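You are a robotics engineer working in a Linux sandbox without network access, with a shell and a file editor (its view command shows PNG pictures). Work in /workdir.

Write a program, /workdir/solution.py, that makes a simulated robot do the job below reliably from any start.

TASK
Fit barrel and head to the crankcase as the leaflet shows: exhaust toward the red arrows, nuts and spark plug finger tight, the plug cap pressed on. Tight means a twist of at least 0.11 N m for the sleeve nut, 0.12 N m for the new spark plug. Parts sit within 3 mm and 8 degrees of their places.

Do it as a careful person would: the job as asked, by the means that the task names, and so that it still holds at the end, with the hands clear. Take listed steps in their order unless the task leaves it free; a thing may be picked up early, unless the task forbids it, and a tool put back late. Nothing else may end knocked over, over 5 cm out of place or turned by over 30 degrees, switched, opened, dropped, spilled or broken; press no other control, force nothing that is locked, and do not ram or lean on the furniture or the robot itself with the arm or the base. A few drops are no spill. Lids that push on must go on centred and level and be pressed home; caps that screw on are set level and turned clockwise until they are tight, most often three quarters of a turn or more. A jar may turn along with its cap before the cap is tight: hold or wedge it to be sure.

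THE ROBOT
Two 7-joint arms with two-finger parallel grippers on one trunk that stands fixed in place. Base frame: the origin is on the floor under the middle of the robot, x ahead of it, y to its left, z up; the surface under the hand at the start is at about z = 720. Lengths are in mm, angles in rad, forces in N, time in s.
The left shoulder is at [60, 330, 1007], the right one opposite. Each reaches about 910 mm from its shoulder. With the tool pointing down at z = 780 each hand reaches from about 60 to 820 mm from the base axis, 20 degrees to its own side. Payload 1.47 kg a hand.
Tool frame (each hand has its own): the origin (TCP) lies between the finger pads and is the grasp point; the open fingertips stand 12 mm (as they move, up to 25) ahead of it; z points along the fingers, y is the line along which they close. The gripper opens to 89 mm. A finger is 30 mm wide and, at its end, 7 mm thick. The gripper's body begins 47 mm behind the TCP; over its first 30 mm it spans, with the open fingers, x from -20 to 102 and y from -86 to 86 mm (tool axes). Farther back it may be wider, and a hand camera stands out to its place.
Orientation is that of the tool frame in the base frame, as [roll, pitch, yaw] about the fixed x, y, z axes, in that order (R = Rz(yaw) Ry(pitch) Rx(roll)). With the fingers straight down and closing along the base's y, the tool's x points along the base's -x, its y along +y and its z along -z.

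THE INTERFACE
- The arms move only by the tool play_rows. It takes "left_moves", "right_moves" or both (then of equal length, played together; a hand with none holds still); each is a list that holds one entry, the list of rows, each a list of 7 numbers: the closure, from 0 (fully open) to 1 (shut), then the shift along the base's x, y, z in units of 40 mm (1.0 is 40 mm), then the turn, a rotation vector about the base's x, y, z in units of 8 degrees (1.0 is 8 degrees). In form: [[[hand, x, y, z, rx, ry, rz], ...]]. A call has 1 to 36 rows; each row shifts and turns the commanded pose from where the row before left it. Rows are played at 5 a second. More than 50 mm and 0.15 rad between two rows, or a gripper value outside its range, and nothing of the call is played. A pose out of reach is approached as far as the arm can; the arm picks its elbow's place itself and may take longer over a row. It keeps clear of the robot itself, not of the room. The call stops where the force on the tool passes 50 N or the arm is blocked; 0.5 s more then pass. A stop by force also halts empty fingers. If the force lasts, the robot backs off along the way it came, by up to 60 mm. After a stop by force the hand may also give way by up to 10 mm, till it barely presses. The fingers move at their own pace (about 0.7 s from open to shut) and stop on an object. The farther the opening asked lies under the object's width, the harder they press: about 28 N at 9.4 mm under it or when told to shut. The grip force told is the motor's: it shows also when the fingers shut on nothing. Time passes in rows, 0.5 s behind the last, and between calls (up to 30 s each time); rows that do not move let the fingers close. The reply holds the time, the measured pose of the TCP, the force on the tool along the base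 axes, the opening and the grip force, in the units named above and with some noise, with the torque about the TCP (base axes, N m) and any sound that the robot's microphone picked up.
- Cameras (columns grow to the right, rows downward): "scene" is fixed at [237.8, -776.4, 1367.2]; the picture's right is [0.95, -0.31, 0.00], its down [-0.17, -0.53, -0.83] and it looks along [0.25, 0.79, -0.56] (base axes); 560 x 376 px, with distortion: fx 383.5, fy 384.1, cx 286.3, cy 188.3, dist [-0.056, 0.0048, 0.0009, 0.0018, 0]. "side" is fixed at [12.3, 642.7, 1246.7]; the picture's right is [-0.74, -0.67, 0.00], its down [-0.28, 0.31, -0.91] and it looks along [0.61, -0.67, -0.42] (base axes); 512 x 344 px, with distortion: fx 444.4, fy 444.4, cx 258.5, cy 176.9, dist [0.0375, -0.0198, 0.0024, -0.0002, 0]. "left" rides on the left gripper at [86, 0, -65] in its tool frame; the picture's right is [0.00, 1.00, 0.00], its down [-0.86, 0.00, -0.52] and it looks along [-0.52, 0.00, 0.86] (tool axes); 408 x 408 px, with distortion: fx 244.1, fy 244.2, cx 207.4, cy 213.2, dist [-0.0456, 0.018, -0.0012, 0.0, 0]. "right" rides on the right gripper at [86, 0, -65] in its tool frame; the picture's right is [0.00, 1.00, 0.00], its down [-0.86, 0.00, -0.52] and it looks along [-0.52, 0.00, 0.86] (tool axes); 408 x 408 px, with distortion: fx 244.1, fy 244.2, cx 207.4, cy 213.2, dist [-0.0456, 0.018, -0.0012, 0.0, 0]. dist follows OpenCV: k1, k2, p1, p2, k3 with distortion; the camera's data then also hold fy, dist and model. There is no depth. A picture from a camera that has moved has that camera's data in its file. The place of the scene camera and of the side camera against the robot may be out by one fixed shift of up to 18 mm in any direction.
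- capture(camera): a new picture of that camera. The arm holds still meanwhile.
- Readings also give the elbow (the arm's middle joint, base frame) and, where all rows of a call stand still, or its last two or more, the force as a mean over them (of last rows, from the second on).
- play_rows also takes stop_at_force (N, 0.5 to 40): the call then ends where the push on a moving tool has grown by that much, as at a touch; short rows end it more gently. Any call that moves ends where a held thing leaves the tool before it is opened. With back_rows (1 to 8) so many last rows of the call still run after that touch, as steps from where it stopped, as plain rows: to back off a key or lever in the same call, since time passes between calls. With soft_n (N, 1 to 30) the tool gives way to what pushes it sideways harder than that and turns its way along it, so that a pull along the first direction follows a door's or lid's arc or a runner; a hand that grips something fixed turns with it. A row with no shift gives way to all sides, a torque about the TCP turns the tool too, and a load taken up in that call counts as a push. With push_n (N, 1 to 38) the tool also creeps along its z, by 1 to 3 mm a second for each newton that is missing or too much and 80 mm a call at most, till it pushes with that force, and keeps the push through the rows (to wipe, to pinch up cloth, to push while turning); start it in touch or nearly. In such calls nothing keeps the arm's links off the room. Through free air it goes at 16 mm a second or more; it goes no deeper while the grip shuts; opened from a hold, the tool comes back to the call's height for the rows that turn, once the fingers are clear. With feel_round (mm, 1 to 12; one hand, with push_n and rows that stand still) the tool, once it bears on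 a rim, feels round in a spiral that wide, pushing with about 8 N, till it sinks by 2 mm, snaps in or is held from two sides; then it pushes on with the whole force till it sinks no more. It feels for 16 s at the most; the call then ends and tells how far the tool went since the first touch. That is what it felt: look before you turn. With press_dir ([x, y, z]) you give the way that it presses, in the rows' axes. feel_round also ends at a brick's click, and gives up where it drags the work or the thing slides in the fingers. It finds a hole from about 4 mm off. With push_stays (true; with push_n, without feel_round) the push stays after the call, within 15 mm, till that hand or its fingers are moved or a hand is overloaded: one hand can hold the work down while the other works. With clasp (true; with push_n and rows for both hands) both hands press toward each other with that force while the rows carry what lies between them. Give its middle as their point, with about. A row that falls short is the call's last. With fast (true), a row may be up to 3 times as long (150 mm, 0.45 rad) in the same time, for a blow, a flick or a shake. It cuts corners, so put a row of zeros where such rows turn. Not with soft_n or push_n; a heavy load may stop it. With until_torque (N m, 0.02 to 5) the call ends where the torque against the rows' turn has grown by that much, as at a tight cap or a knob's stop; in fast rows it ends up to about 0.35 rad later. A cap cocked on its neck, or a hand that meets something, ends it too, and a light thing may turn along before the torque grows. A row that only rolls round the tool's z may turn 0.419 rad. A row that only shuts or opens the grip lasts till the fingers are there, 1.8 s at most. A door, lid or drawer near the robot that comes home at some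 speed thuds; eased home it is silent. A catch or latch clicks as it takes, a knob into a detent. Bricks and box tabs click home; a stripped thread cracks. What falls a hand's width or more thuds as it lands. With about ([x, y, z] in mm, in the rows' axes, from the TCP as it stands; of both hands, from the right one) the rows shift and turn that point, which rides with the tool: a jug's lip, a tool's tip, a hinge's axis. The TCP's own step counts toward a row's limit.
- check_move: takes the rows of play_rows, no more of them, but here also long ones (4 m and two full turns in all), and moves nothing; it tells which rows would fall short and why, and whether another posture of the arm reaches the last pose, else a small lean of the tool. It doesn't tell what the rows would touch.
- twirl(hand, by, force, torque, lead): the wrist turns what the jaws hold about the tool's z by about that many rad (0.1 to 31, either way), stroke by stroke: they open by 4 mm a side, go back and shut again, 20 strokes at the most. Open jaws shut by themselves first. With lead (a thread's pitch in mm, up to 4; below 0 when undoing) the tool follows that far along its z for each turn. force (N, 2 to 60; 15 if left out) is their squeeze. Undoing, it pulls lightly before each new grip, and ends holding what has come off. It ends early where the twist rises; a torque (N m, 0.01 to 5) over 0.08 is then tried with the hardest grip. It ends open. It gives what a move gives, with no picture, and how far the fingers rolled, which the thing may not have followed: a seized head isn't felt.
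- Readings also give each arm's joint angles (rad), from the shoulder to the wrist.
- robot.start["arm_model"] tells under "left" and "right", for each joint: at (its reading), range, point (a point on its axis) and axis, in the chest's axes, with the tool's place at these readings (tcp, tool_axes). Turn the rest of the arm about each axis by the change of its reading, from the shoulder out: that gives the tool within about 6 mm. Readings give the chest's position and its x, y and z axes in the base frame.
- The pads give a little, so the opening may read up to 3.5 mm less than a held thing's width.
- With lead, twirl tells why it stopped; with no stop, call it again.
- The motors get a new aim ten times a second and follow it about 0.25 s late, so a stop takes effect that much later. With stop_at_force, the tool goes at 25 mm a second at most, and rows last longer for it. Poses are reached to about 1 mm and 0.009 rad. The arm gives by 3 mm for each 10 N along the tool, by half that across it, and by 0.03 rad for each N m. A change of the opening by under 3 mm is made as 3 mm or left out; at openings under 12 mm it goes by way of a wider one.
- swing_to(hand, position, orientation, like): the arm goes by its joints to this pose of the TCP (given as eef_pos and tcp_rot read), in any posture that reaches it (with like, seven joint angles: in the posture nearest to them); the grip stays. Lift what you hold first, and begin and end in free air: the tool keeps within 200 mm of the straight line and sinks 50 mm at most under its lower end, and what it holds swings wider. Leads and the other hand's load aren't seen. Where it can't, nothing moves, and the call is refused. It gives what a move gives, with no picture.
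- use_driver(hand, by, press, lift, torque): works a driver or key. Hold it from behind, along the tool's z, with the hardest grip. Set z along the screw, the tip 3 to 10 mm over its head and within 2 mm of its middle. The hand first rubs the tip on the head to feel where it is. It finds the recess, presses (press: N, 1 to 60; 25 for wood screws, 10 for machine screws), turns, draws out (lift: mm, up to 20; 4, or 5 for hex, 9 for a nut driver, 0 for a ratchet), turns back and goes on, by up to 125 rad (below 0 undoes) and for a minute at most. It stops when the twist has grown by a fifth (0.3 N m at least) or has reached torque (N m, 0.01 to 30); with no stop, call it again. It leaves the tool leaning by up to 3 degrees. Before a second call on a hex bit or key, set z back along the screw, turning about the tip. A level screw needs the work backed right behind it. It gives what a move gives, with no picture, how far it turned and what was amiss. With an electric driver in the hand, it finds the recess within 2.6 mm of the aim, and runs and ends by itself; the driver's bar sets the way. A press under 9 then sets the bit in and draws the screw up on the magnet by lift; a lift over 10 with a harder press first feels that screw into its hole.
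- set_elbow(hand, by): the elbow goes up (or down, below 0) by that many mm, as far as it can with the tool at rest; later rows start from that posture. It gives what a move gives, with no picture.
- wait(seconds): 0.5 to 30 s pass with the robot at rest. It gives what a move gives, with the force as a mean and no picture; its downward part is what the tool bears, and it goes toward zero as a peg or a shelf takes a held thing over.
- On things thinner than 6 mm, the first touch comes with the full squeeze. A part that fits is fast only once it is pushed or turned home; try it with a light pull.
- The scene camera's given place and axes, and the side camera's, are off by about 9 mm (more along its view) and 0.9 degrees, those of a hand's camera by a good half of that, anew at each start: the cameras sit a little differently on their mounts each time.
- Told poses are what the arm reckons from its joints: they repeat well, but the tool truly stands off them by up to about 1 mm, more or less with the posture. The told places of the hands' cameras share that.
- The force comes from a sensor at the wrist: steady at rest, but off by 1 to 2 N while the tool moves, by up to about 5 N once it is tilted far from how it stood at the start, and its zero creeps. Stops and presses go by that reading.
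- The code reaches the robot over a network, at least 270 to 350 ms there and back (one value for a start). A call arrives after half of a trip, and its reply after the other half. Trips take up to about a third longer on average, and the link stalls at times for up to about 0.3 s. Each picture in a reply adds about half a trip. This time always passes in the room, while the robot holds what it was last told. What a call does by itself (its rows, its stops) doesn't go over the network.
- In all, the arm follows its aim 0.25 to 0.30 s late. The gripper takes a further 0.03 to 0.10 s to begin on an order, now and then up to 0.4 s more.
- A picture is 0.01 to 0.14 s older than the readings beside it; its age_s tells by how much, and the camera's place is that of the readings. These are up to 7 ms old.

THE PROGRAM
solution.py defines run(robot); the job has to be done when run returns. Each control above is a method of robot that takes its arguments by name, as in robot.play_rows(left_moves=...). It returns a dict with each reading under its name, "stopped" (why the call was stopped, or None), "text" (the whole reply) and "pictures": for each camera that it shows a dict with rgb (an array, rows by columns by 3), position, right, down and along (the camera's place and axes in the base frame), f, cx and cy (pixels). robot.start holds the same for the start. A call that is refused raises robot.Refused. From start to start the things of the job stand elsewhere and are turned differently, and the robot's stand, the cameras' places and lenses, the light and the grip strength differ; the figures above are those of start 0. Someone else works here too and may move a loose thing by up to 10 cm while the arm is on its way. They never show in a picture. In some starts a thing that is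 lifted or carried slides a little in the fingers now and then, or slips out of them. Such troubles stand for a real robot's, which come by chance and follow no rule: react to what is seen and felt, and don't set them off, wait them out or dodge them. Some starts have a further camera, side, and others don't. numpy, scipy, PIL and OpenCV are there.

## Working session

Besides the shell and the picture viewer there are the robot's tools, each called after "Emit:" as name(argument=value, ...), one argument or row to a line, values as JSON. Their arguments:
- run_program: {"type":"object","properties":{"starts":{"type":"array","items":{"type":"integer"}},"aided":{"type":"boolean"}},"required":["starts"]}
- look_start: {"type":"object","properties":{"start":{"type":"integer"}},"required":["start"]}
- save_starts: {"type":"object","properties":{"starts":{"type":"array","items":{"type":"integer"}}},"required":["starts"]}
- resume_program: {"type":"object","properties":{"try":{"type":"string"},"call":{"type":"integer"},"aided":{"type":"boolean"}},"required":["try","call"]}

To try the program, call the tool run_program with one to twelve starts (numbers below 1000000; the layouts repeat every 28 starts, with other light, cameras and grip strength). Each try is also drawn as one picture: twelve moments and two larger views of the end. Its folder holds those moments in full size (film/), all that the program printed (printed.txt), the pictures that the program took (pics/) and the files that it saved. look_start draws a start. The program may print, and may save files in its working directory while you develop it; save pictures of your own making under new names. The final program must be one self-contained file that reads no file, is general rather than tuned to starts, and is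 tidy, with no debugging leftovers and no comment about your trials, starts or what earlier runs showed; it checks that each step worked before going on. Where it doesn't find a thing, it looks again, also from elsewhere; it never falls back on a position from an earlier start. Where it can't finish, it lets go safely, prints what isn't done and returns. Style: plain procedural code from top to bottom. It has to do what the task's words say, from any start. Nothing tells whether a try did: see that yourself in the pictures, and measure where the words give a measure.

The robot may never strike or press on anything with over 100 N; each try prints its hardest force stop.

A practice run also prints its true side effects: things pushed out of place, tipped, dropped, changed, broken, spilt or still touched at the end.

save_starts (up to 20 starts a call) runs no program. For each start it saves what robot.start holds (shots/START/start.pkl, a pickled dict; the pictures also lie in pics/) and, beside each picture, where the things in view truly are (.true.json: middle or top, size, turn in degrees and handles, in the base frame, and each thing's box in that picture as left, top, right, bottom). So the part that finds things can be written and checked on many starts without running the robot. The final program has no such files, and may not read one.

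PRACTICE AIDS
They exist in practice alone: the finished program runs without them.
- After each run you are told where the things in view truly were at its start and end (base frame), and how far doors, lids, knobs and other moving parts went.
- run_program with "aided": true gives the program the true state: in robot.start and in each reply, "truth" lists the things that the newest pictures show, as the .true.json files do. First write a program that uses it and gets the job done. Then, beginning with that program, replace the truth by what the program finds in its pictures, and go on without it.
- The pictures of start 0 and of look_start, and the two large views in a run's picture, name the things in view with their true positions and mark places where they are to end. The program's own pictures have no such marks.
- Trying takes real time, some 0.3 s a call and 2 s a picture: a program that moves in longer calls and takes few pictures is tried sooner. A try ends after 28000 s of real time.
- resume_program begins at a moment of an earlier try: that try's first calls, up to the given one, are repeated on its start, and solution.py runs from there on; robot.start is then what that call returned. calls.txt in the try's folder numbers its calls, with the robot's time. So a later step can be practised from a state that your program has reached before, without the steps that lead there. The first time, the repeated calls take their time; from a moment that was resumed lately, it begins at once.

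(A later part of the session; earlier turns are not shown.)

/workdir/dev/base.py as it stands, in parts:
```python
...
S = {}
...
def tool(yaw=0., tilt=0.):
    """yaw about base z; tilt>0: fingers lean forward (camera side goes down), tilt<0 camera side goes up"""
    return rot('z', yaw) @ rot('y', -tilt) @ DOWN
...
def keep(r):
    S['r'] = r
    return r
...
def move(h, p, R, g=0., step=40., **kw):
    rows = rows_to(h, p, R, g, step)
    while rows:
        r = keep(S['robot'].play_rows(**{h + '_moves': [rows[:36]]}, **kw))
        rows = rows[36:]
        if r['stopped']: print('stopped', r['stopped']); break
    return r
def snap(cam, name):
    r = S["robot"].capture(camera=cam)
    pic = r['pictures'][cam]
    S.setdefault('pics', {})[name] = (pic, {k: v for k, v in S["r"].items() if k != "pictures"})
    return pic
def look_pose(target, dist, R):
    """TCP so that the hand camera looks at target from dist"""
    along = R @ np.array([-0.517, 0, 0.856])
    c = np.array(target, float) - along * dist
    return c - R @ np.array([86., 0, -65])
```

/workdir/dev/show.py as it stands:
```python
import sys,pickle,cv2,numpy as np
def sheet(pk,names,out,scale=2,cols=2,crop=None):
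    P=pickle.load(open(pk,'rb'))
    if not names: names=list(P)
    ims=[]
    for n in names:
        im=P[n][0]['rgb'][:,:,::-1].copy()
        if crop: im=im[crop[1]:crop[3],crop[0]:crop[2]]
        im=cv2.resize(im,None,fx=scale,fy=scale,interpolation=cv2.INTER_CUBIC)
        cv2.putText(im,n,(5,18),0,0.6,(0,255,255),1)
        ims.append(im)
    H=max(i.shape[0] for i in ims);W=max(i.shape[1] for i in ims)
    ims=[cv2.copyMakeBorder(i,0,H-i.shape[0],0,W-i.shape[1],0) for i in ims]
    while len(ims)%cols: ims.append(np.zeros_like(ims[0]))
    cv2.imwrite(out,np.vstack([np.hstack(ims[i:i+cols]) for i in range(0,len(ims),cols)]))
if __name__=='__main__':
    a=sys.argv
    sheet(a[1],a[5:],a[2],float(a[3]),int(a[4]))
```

View /tmp/a.png

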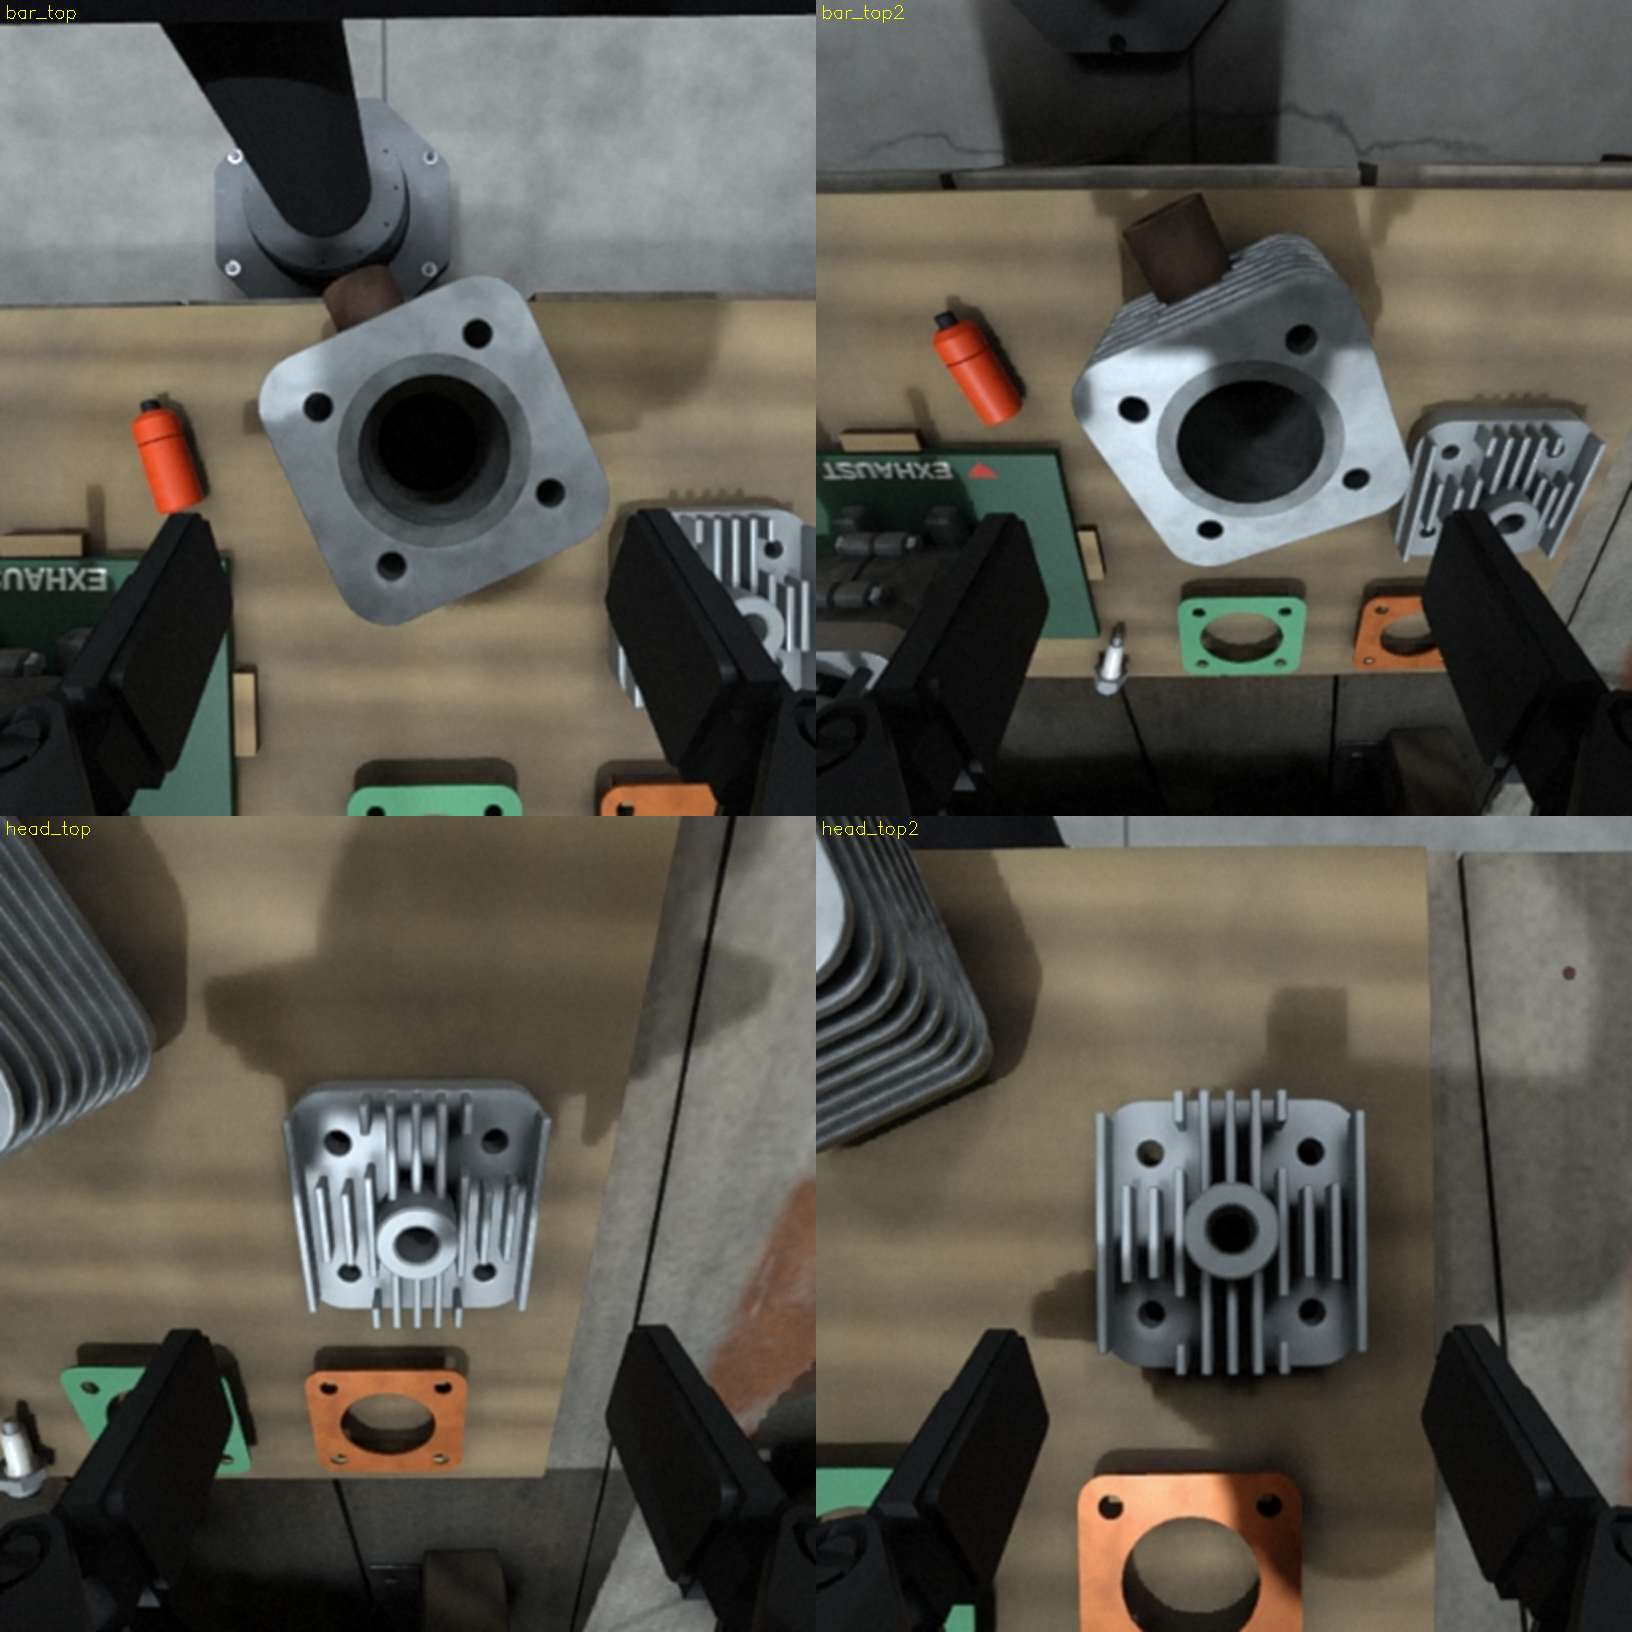

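View /tmp/b.png

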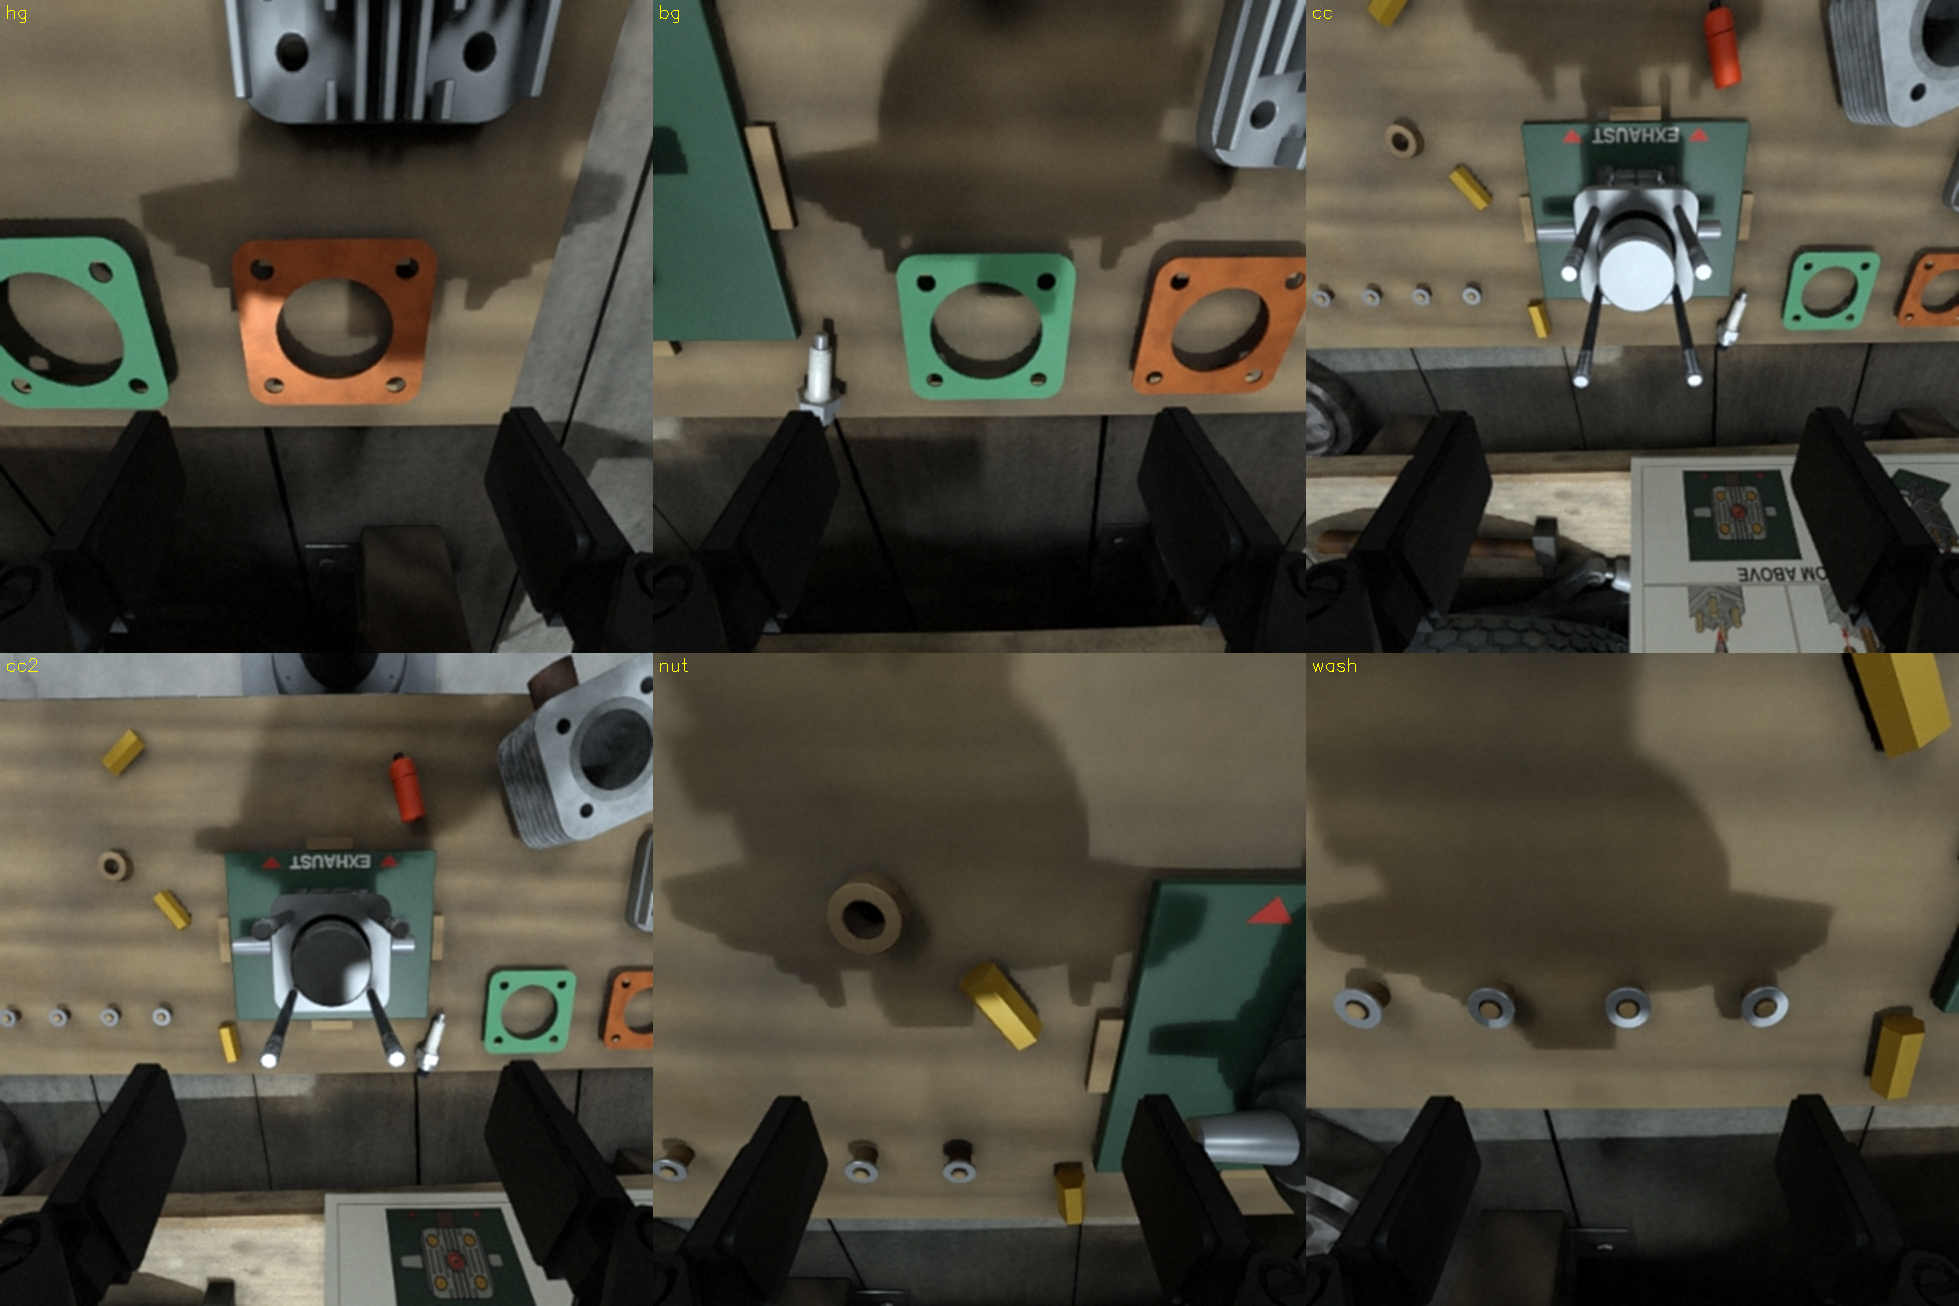

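```bash
cd /workdir; cat > dev/kin.py <<'EOF'
import numpy as np, pickle
from scipy.spatial.transform import Rotation as Rot
from base import *
class Arm:
    def __init__(s, st, h):
        m=st['arm_model'][h]
        s.at=np.array(m['at']); s.lo,s.hi=np.array(m['range']).T
        s.pt=np.array(m['point'])+st['chest position']; s.ax=np.array(m['axis']); s.ax/=np.linalg.norm(s.ax,axis=1)[:,None]
        s.tcp=np.array(m['tcp'])+st['chest position']; s.R=np.array(m['tool_axes']).T
    def fk(s,q):
        R=np.eye(3);t=np.zeros(3);P=[];A=[]
        Rs=Rot.from_rotvec(s.ax*(np.array(q)-s.at)[:,None]).as_matrix()
        for i in range(7):
            P.append(R@s.pt[i]+t);A.append(R@s.ax[i])
            t=t+R@(s.pt[i]-Rs[i]@s.pt[i]);R=R@Rs[i]
        return R@s.tcp+t,R@s.R,np.array(P),np.array(A)
    def ik(s,p,R,q0,it=60):
        q=np.array(q0,float)
        for k in range(it):
            pp,RR,P,A=s.fk(q)
            e=np.r_[p-pp,300*Rot.from_matrix(R@RR.T).as_rotvec()]
            if np.linalg.norm(e)<0.05: break
            J=np.vstack([np.cross(A,pp-P).T,300*A.T])
            free=np.ones(7,bool)
            for _ in range(3):
                Jf=J*free
                dq=Jf.T@np.linalg.solve(Jf@Jf.T+np.eye(6)*100,e)
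                bad=((q<=s.lo)&(dq<0))|((q>=s.hi)&(dq>0))
                if not bad.any():break
                free&=~bad
            dq*=min(1,0.4/max(1e-9,np.abs(dq).max()))
            q=np.clip(q+dq,s.lo,s.hi)
        return q,np.linalg.norm(e)
if __name__=='__main__':
    st=pickle.load(open('/workdir/shots/0/start.pkl','rb'))
    for h in('left','right'):
        a=Arm(st,h)
        print(h,np.linalg.norm(a.pt[3]-a.pt[0]),np.linalg.norm(a.pt[4]-a.pt[3]),a.pt[4]-a.tcp)
    P=pickle.load(open('/workdir/runs/004_start0/pics.pkl','rb'))
    a=Arm(st,'left')
    for n,(pic,r) in P.items():
        print(n,a.fk(r['left_joint angles'])[0].round(1),r['left_eef_pos'])
    a=Arm(st,'right')
    for z in (760,800,850,900,940,960,980,1000,1020,1050):
        out=[]
        for tilt in (0,10,20,45):
            q=a.at.copy()
            for d in range(400,1000,4):
                q,e=a.ik(np.array([60+d,-330,z]),tool(0,tilt),q)
                if e>1:break
            out.append(d-4)
        print(z,out)
EOF
cd dev; python3 kin.py
```

```text
left 297.6317355390718 351.1402283988549 [-60.1  46.5 246.8]
right 297.62909803982535 351.1268858973918 [-56.7 -50.3 246.9]
bar_top [443.8 154.  865.7] [444.3, 154.0, 865.9]
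bar_top2 [411.6 153.  878.6] [411.3, 152.9, 878.1]
head_top [491.7 290.2 839.7] [492.0, 290.1, 839.8]
head_top2 [532.1 291.  809.8] [532.6, 290.5, 810.4]
hg [615.9 275.3 816.8] [616.5, 275.4, 816.9]
bg [600.5 160.1 842.2] [600.8, 160.3, 842.3]
cc [ 541.3  -23.8 1019.7] [541.2, -23.7, 1019.9]
cc2 [ 561.7  -25.  1001.5] [562.0, -24.7, 1001.7]
nut [ 399.8  250.5 1051.6] [399.5, 250.2, 1051.0]
wash [ 400.2  250.4 1050.7] [400.3, 250.0, 1050.9]
760 [724, 764, 804, 864]
800 [724, 764, 804, 868]
850 [716, 760, 800, 876]
900 [708, 752, 796, 876]
940 [700, 744, 788, 752]
960 [692, 740, 784, 872]
980 [684, 732, 780, 868]
1000 [676, 724, 772, 864]
1020 [668, 720, 764, 860]
1050 [656, 704, 752, 856]
```

```bash
cd /workdir; cat >> dev/base.py <<'EOF'
def swing(h, p, R, like=None):
    kw = {} if like is None else {'like': [float(v) for v in like]}
    try:
        r = keep(S['robot'].swing_to(hand=h, position=[float(v) for v in p], orientation=[float(v) for v in Rot.from_matrix(R).as_euler('xyz')], **kw))
        if r['stopped']: print('swing stopped', r['stopped'])
    except S['robot'].Refused as e:
        print('refused', e)
    return S['r']
def grip(h, g, n=4):
    return keep(S['robot'].play_rows(**{h + '_moves': [[[g, 0, 0, 0, 0, 0, 0]] * n]}))
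EOF
cat dev/base.py > solution.py; cat >> solution.py <<'EOF'

def run(robot):
    S['robot'] = robot; S['r'] = robot.start
    t0=time.time()
    def view(h,name,target,dist,R,sw=False):
        p=look_pose(target,dist,R)
        r=swing(h,p,R) if sw else move(h,p,R)
        print(name,'want',p.round(1),'got',r[h+'_eef_pos'],r[h+'_tcp_rot'],r[h+'_joint angles'],r['clock'],round(time.time()-t0,1))
        snap(h,name)
    # gripper of the left hand seen by the right
    move('left',[400,100,1000],tool(0,0))
    move('right',[380,-200,1050],tool(45,0))
    view('right','grip_side',[400,100,1060],260,tool(90,59))
    move('left',[400,100,1000],tool(90,0))
    snap('right','grip_open')
    for g in (0.1,0.5,0.8,1.0):
        r=grip('left',g); print(g,r['left_gripper_width'],r['left_grip_force'],r['left_eef_pos'])
        snap('right','grip_%g'%g)
        snap('left','self_%g'%g)
    grip('left',0)
    move('left',[400,300,1050],tool(90,0))
    view('right','cc_side_hi',[543,-25,930],190,tool(90,59))
    view('right','cc_side_lo',[543,-25,830],230,tool(90,59))
    view('right','cc_side_45',[543,-25,870],230,tool(45,45))
    view('right','nut_a',[516,-165,739],170,tool(35,35))
    view('right','nut_b',[389,-192,739],150,tool(110,20))
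    move('right',[400,-300,1000],tool(90,0))
    move('left',[450,330,950],tool(10,0))
    view('left','head_side',[493,290,750],200,tool(5,45))
    move('left',[450,330,950],tool(10,0))
    view('left','leaf1',[792,260,1000],200,tool(0,50))
    view('left','leaf2',[792,100,1000],200,tool(0,50))
    view('left','leaf3',[760,120,930],160,tool(0,40))
    move('left',[450,330,950],tool(10,0))
    move('left',[450,350,950],tool(180,0))
    view('left','bar_side',[404,154,770],230,tool(260,48))
    pickle.dump(S['pics'],open('pics.pkl','wb'))
EOF
```

```text
(no output)
```

Emit:
run_program(
  starts=[0],
)

```text
start 0: the program ran to its end; ended at 68 s after 45 calls; force stops 0; side effects: none; picture: runs/005_start0/film.png
truly, at the start (base frame, mm): base gasket middle [613.0, 160.0, 745.0], turned -90.0 degrees; cylinder barrel middle [404.0, 154.0, 773.0], turned -66.0 degrees; head gasket middle [613.0, 275.0, 745.0], turned -90.0 degrees; finned head middle [493.0, 290.0, 751.0], turned -90.0 degrees; washer middle [613.0, -185.0, 743.0], turned -90.0 degrees; washer middle [613.0, -235.0, 743.0], turned -90.0 degrees; washer middle [613.0, -285.0, 743.0], turned -90.0 degrees; washer middle [613.0, -335.0, 743.0], turned -90.0 degrees; sleeve nut middle [389.0, -192.0, 739.0], turned -153.0 degrees; sleeve nut middle [516.0, -165.0, 739.0], turned -55.0 degrees; sleeve nut middle [528.0, -404.0, 739.0], turned 65.0 degrees; sleeve nut middle [641.0, -124.0, 739.0], turned -85.0 degrees; new spark plug middle [646.0, 70.0, 742.0], turned 164.0 degrees; plug cap middle [419.0, 38.0, 742.0], turned -164.0 degrees; crankcase middle [543.0, -25.0, 835.0], turned -90.0 degrees
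truly, at the end (base frame, mm): base gasket middle [613.0, 160.0, 745.0], turned -90.0 degrees; cylinder barrel middle [404.0, 154.0, 773.0], turned -66.0 degrees; head gasket middle [613.0, 275.0, 745.0], turned -90.0 degrees; finned head middle [493.0, 290.0, 751.0], turned -90.0 degrees; washer middle [613.0, -185.0, 743.0], turned -90.0 degrees; washer middle [613.0, -235.0, 743.0], turned -90.0 degrees; washer middle [613.0, -285.0, 743.0], turned -90.0 degrees; washer middle [613.0, -335.0, 743.0], turned -90.0 degrees; sleeve nut middle [389.0, -192.0, 739.0], turned -153.0 degrees; sleeve nut middle [516.0, -165.0, 739.0], turned -55.0 degrees; sleeve nut middle [528.0, -404.0, 739.0], turned 65.0 degrees; sleeve nut middle [641.0, -124.0, 739.0], turned -85.0 degrees; new spark plug middle [646.0, 70.0, 742.0], turned 164.0 degrees; plug cap middle [419.0, 38.0, 742.0], turned -164.0 degrees; crankcase middle [543.0, -25.0, 835.0], turned -90.0 degrees; engine board middle [513.0, -25.0, 734.0], turned -90.0 degrees
grip_side want [ 400.   -60.  1099.6] got [396.4, -85.1, 1091.9] [3.047, 0.836, -1.782] [2.36, -2.016, -0.712, 2.335, -1.297, 1.644, -3.063] 6.7 3.5
0.1 80.0 0.2 [399.7, 99.3, 999.5]
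0.5 44.0 0.0 [399.8, 99.2, 999.5]
0.8 17.9 0.1 [399.8, 99.3, 999.5]
1.0 0.0 22.3 [399.8, 99.3, 999.5]
cc_side_hi want [ 543.  -115.   969.8] got [397.9, -85.2, 1091.0] [3.037, 0.838, -1.792] [2.356, -2.018, -0.717, 2.332, -1.297, 1.641, -3.061] 27.4 18.3
cc_side_lo want [ 543.  -155.   869.7] got [397.6, -84.8, 1090.0] [3.037, 0.836, -1.791] [2.356, -2.019, -0.719, 2.334, -1.299, 1.641, -3.063] 28.9 19.4
cc_side_45 want [ 460.6 -107.4  940. ] got [461.3, -108.0, 939.8] [-3.135, 0.787, -2.358] [1.843, -1.705, -1.33, 2.644, -1.859, 1.141, -2.529] 31.2 20.9
nut_a want [ 476.9 -192.4  803.9] got [476.3, -192.1, 803.3] [3.133, 0.611, -2.536] [1.637, -1.639, -1.695, 2.637, -2.046, 1.049, -2.522] 33.5 22.6
nut_b want [ 393.7 -204.9  801.5] got [393.9, -205.2, 801.9] [-3.14, 0.349, -1.218] [2.731, -0.508, -2.539, 2.053, -3.049, -0.733, -1.854] 38.3 25.4
head_side want [405.9 282.4 812.8] got [405.5, 281.9, 812.3] [-3.133, 0.789, -3.04] [0.569, -0.225, -0.459, 2.876, -2.532, 0.389, -0.487] 46.0 30.5
leaf1 want [ 699.5  260.  1054.9] got [699.4, 260.4, 1055.7] [3.135, 0.867, -3.14] [0.737, 0.129, -0.654, 2.077, -0.223, 0.101, -2.805] 51.2 33.6
leaf2 want [ 699.5  100.  1054.9] got [699.7, 100.4, 1054.7] [-3.136, 0.878, -3.133] [1.101, 0.312, -0.806, 1.881, -0.415, 0.236, -2.356] 53.5 35.0
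leaf3 want [716.3 120.  987.2] got [716.8, 119.3, 986.6] [-3.14, 0.698, 3.14] [0.792, 0.405, -0.511, 1.808, -0.148, 0.319, -2.635] 55.3 36.3
bar_side want [424.8 272.2 833.8] got [424.3, 272.1, 833.6] [3.141, 0.841, 1.398] [0.103, 0.188, -0.361, 2.367, 0.876, 1.223, 0.548] 67.6 43.4
```

```bash
cd /workdir; python3 dev/show.py runs/005_start0/pics.pkl /tmp/a.png 1.5 3 grip_side grip_open grip_0.5 grip_1 self_0.1 self_0.5 self_0.8 self_1 cc_side_45; python3 dev/show.py runs/005_start0/pics.pkl /tmp/b.png 1.6 3 nut_a nut_b head_side bar_side leaf2 leaf3
```

```text
(no output)
```

View /tmp/a.png

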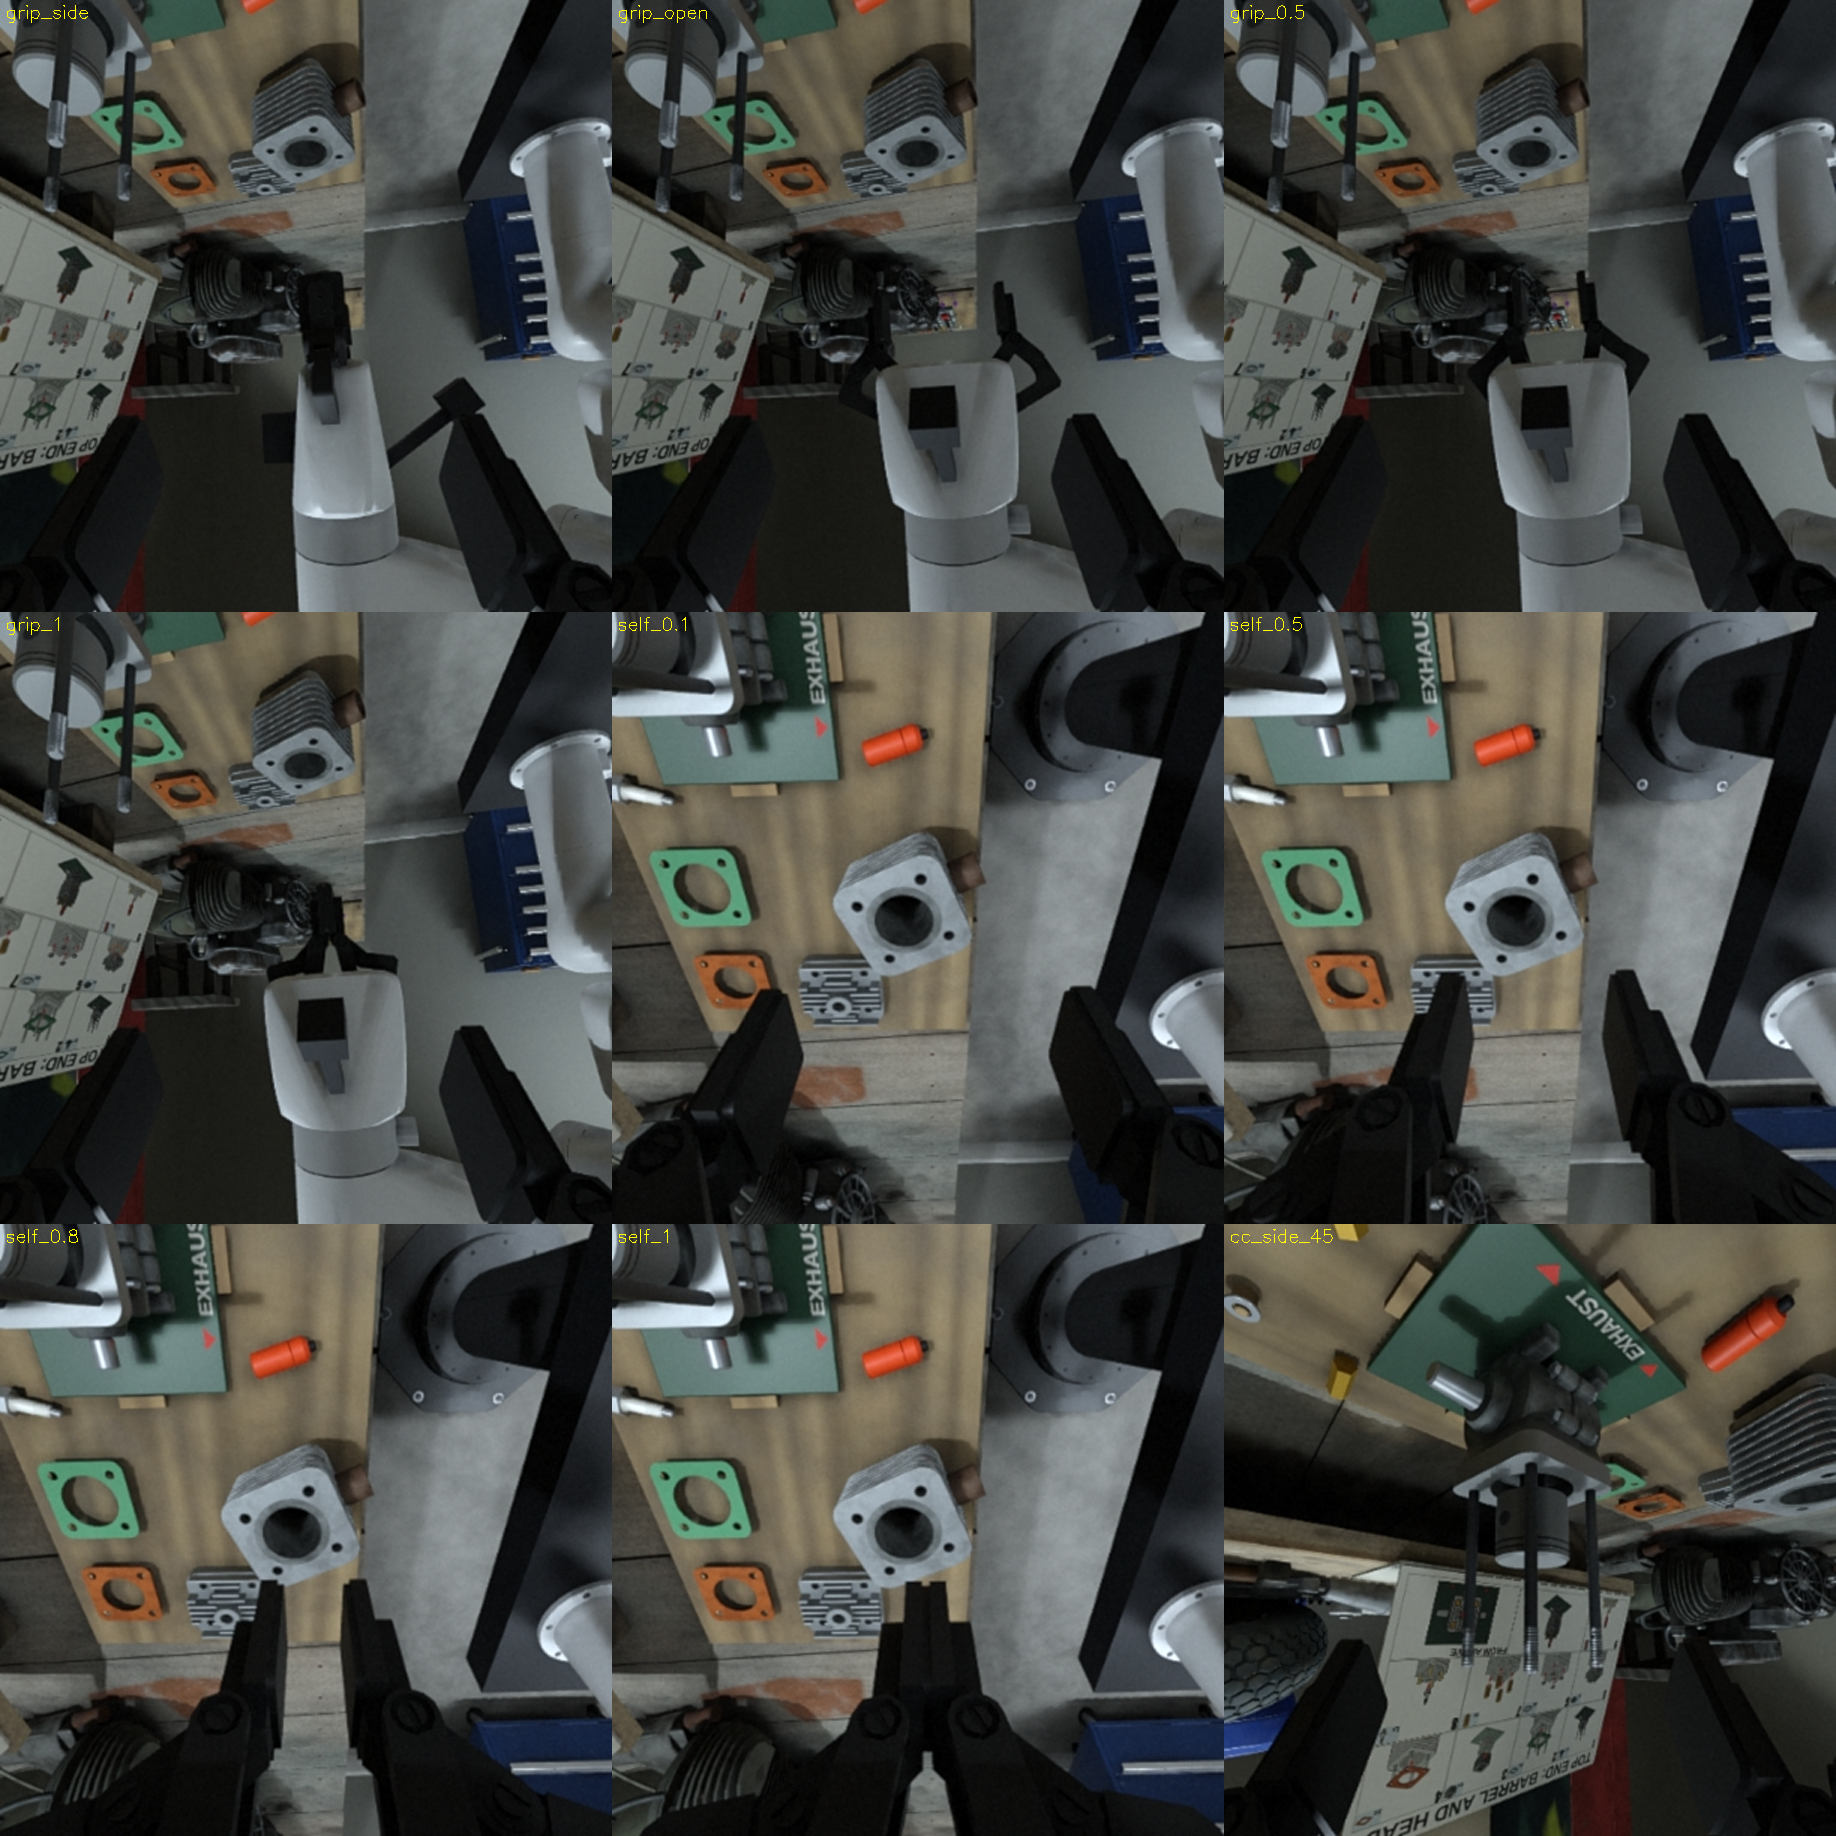

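View /tmp/b.png

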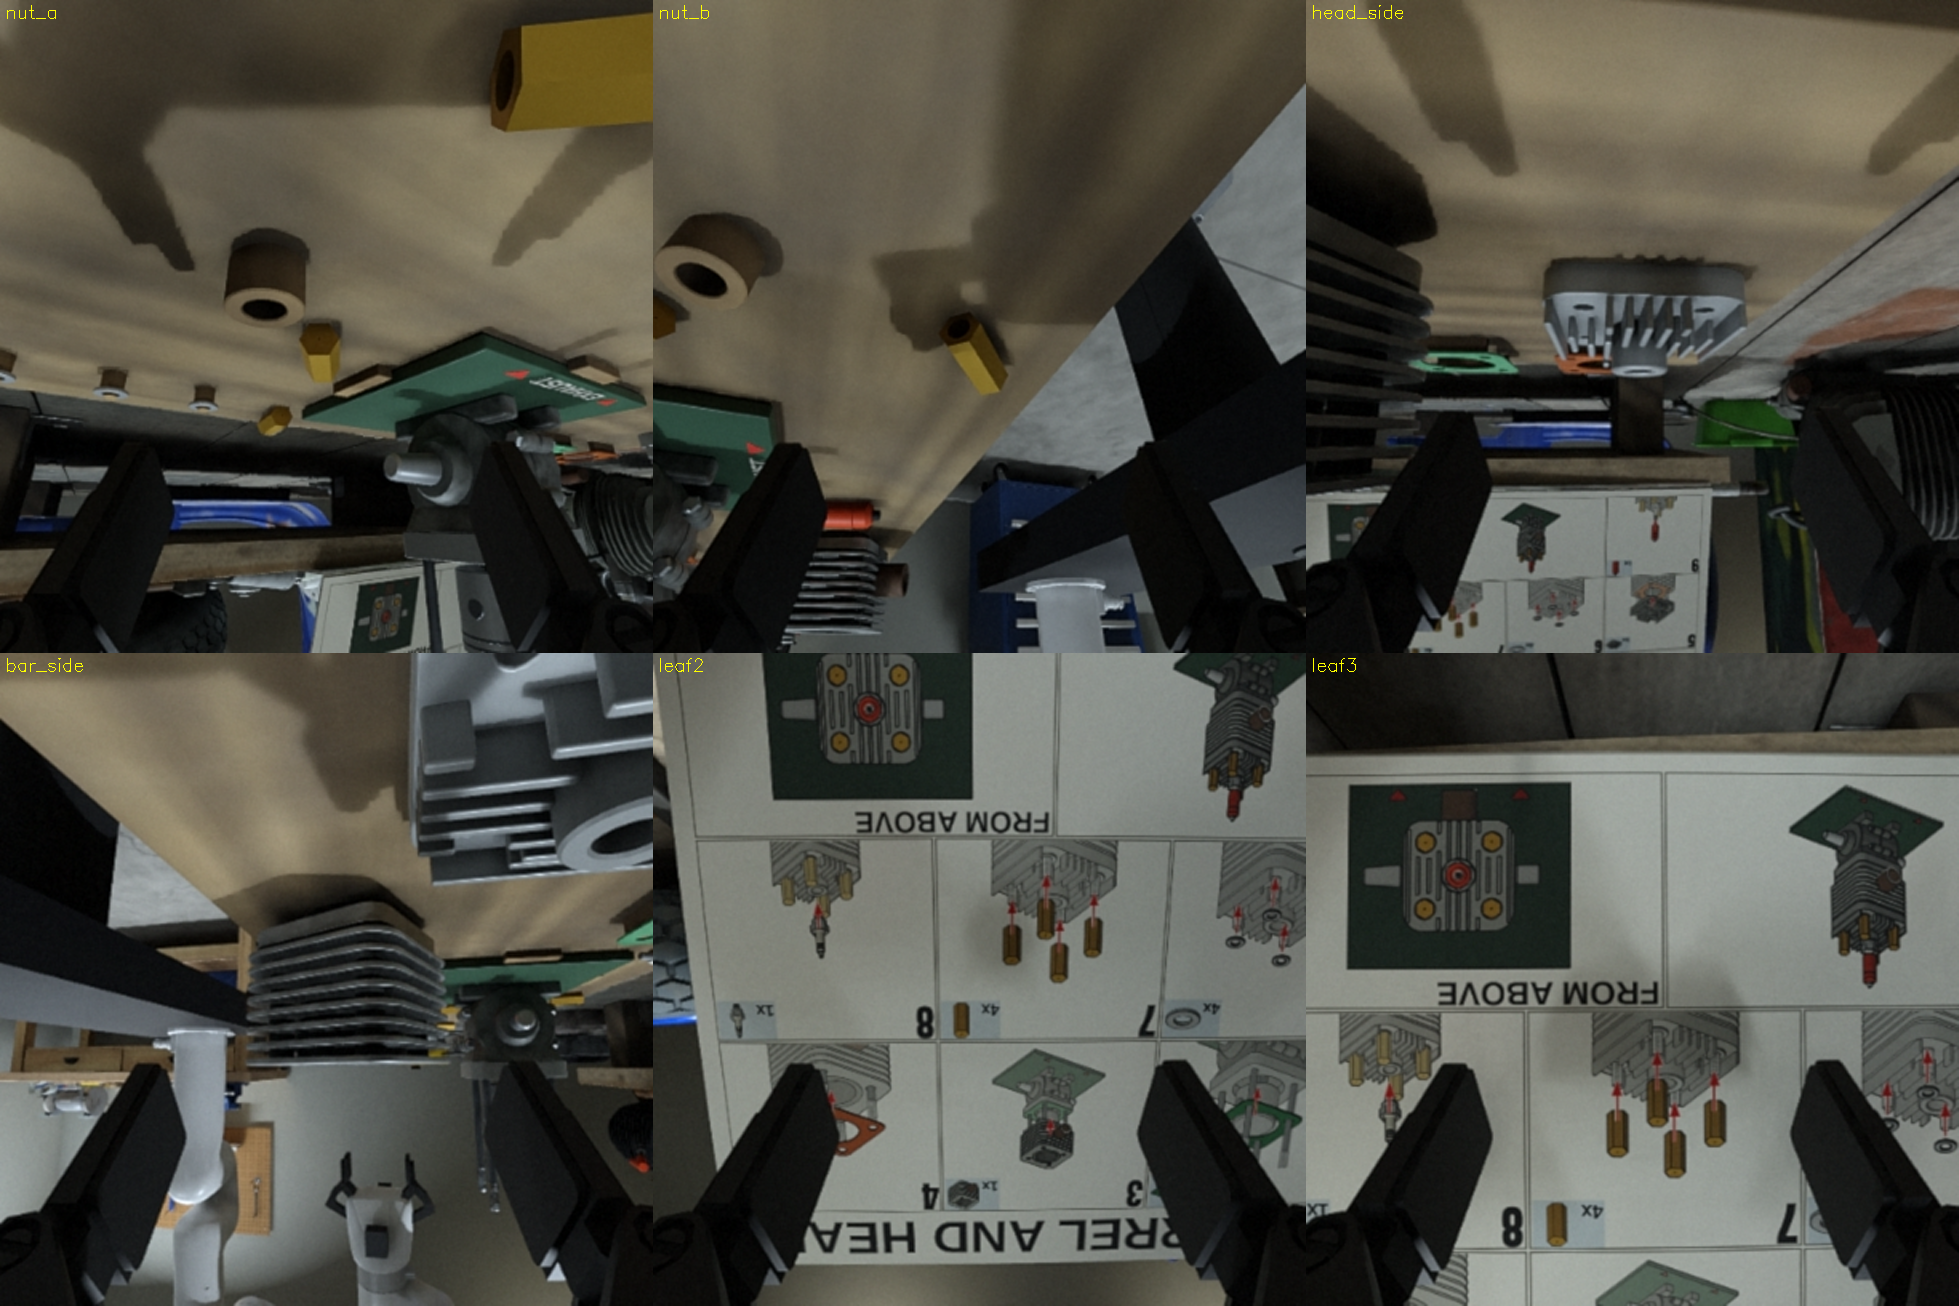

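```bash
cd /workdir; cat > dev/geo.py <<'EOF'
import numpy as np, cv2, pickle
from scipy.spatial.transform import Rotation as Rot
from scipy.ndimage import map_coordinates
from scipy.optimize import least_squares
def cam_of(pic, off=None):
    R=np.array([pic['right'],pic['down'],pic['along']],float).T
    u,_,vt=np.linalg.svd(R);R=u@vt
    c=np.array(pic['position'],float)
    if off is not None:
        c=c+R@off[:3]; R=R@Rot.from_rotvec(off[3:6]).as_matrix()
    return c,R
def project(pic,P,off=None):
    c,R=cam_of(pic,off)
    q=(np.asarray(P,float)-c)@R
    z=np.maximum(q[...,2],1e-3)
    x=q[...,0]/z;y=q[...,1]/z
    k1,k2,p1,p2,k3=pic['dist']
    r2=np.minimum(x*x+y*y,4);d=1+r2*(k1+r2*(k2+r2*k3))
    return np.stack([pic['f']*(x*d+2*p1*x*y+p2*(r2+2*x*x))+pic['cx'],pic['fy']*(y*d+p1*(r2+2*y*y)+2*p2*x*y)+pic['cy']],-1)
def rays(pic,uv,off=None):
    c,R=cam_of(pic,off)
    K=np.array([[pic['f'],0,pic['cx']],[0,pic['fy'],pic['cy']],[0,0,1]])
    xy=cv2.undistortPoints(np.asarray(uv,float).reshape(-1,1,2),K,np.array(pic['dist'],float)).reshape(-1,2)
    return c,np.c_[xy,np.ones(len(xy))]@R.T
def on_plane(pic,uv,z,off=None):
    c,d=rays(pic,uv,off)
    return c+d*((z-c[2])/d[:,2])[:,None]
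def ortho(pic,o,ex,ey,half,res,off=None):
    """picture of the plane through o; columns along ex, rows along ey"""
    hx,hy=(half,half) if np.isscalar(half) else half
    a=np.arange(-hx,hx+1e-6,res);b=np.arange(-hy,hy+1e-6,res)
    P=np.array(o,float)+a[None,:,None]*np.array(ex,float)+b[:,None,None]*np.array(ey,float)
    uv=project(pic,P,off).astype(np.float32)
    return cv2.remap(pic['rgb'],uv[...,0],uv[...,1],cv2.INTER_CUBIC)
def grid(im,half,res,step=10):
    im=im[:,:,::-1].copy()
    hx,hy=(half,half) if np.isscalar(half) else half
    ov=im.copy()
    for v in range(-(int(hx)//step)*step,int(hx)+1,step):
        x=int(round((v+hx)/res));cv2.line(ov,(x,0),(x,im.shape[0]),(0,255,255) if v else (0,0,255),1);cv2.putText(im,str(v),(x+2,12),0,0.4,(0,255,255));cv2.putText(ov,str(v),(x+2,12),0,0.4,(0,255,255))
    for v in range(-(int(hy)//step)*step,int(hy)+1,step):
        y=int(round((v+hy)/res));cv2.line(ov,(0,y),(im.shape[1],y),(0,255,255) if v else (0,0,255),1);cv2.putText(im,str(v),(2,y-2),0,0.4,(0,255,255));cv2.putText(ov,str(v),(2,y-2),0,0.4,(0,255,255))
    return cv2.addWeighted(im,0.7,ov,0.3,0)
def load(*fs):
    P={}
    for f in fs: P.update({k:v[0] for k,v in pickle.load(open(f,'rb')).items()})
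    return P
def gam(im,g=0.6): return (255*(im/255.)**g).astype(np.uint8)
EOF
cat > dev/m1.py <<'EOF'
from geo import *
P=load('../runs/004_start0/pics.pkl','../runs/005_start0/pics.pkl')
def holes(pic,col):
    f=pic['rgb'].astype(np.float32)+3
    s=(f[...,1]-f[...,0])/f.sum(2) if col=='g' else (f[...,0]-f[...,1])/f.sum(2)
    return s
ims=[]
for n in ['hg','bg','head_top','bar_top2','cc','cc2','self_0.1','head_top2']:
    ims.append(grid(ortho(P[n],[613,217,745],[0,-1,0],[-1,0,0],(110,50),0.25),(110,50),0.25))
cv2.imwrite('/tmp/a.png',np.vstack([np.hstack(ims[i:i+2]) for i in range(0,8,2)]))
for s in range(6):
    st=pickle.load(open(f'../shots/{s}/start.pkl','rb'))
    for h in('left','right'):
        p=st['pictures'][h]
        R=Rot.from_euler('xyz',st[h+'_tcp_rot']).as_matrix()
        c,Rc=cam_of(p)
        print(s,h,p['f'],p['fy'],p['cx'],p['cy'],p['dist'],(R.T@(c-st[h+'_eef_pos'])).round(1),np.degrees(Rot.from_matrix(R.T@Rc).as_euler('xyz')).round(2))
EOF
cd dev; python3 m1.py
```

```text
0 left 244.1 244.2 207.4 213.2 [-0.0456  0.018  -0.0012  0.      0.    ] [ 86.6   0.6 -64.4] [-31.15  -0.09  90.  ]
0 right 244.1 244.2 207.4 213.2 [-0.0456  0.018  -0.0012  0.      0.    ] [ 87.1  -1.1 -64.6] [-3.113e+01 -2.000e-02  9.002e+01]
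1 left 244.1 244.2 207.4 213.2 [-0.0456  0.018  -0.0012  0.      0.    ] [ 86.1  -0.2 -64.4] [-3.126e+01  1.000e-02  9.011e+01]
1 right 244.1 244.2 207.4 213.2 [-0.0456  0.018  -0.0012  0.      0.    ] [ 86.2   0.8 -64.5] [-3.127e+01 -3.000e-02  9.004e+01]
2 left 244.1 244.2 207.4 213.2 [-0.0456  0.018  -0.0012  0.      0.    ] [ 86.8  -0.7 -64.5] [-3.116e+01  3.000e-02  8.998e+01]
2 right 244.1 244.2 207.4 213.2 [-0.0456  0.018  -0.0012  0.      0.    ] [ 84.9   0.1 -64.4] [-3.116e+01 -6.000e-02  8.994e+01]
3 left 244.1 244.2 207.4 213.2 [-0.0456  0.018  -0.0012  0.      0.    ] [ 86.5  -0.7 -64.3] [-3.110e+01 -2.000e-02  9.004e+01]
3 right 244.1 244.2 207.4 213.2 [-0.0456  0.018  -0.0012  0.      0.    ] [ 85.3   0.2 -64.7] [-3.119e+01 -3.000e-02  9.001e+01]
4 left 244.1 244.2 207.4 213.2 [-0.0456  0.018  -0.0012  0.      0.    ] [ 87.    0.1 -64.4] [-3.119e+01 -5.000e-02  8.999e+01]
4 right 244.1 244.2 207.4 213.2 [-0.0456  0.018  -0.0012  0.      0.    ] [ 85.4  -0.8 -64.5] [-3.121e+01  3.000e-02  9.001e+01]
5 left 244.1 244.2 207.4 213.2 [-0.0456  0.018  -0.0012  0.      0.    ] [ 86.4  -0.7 -64.6] [-3.115e+01  3.000e-02  9.005e+01]
5 right 244.1 244.2 207.4 213.2 [-0.0456  0.018  -0.0012  0.      0.    ] [ 85.6   0.7 -64.7] [-3.113e+01 -1.000e-02  9.003e+01]
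```

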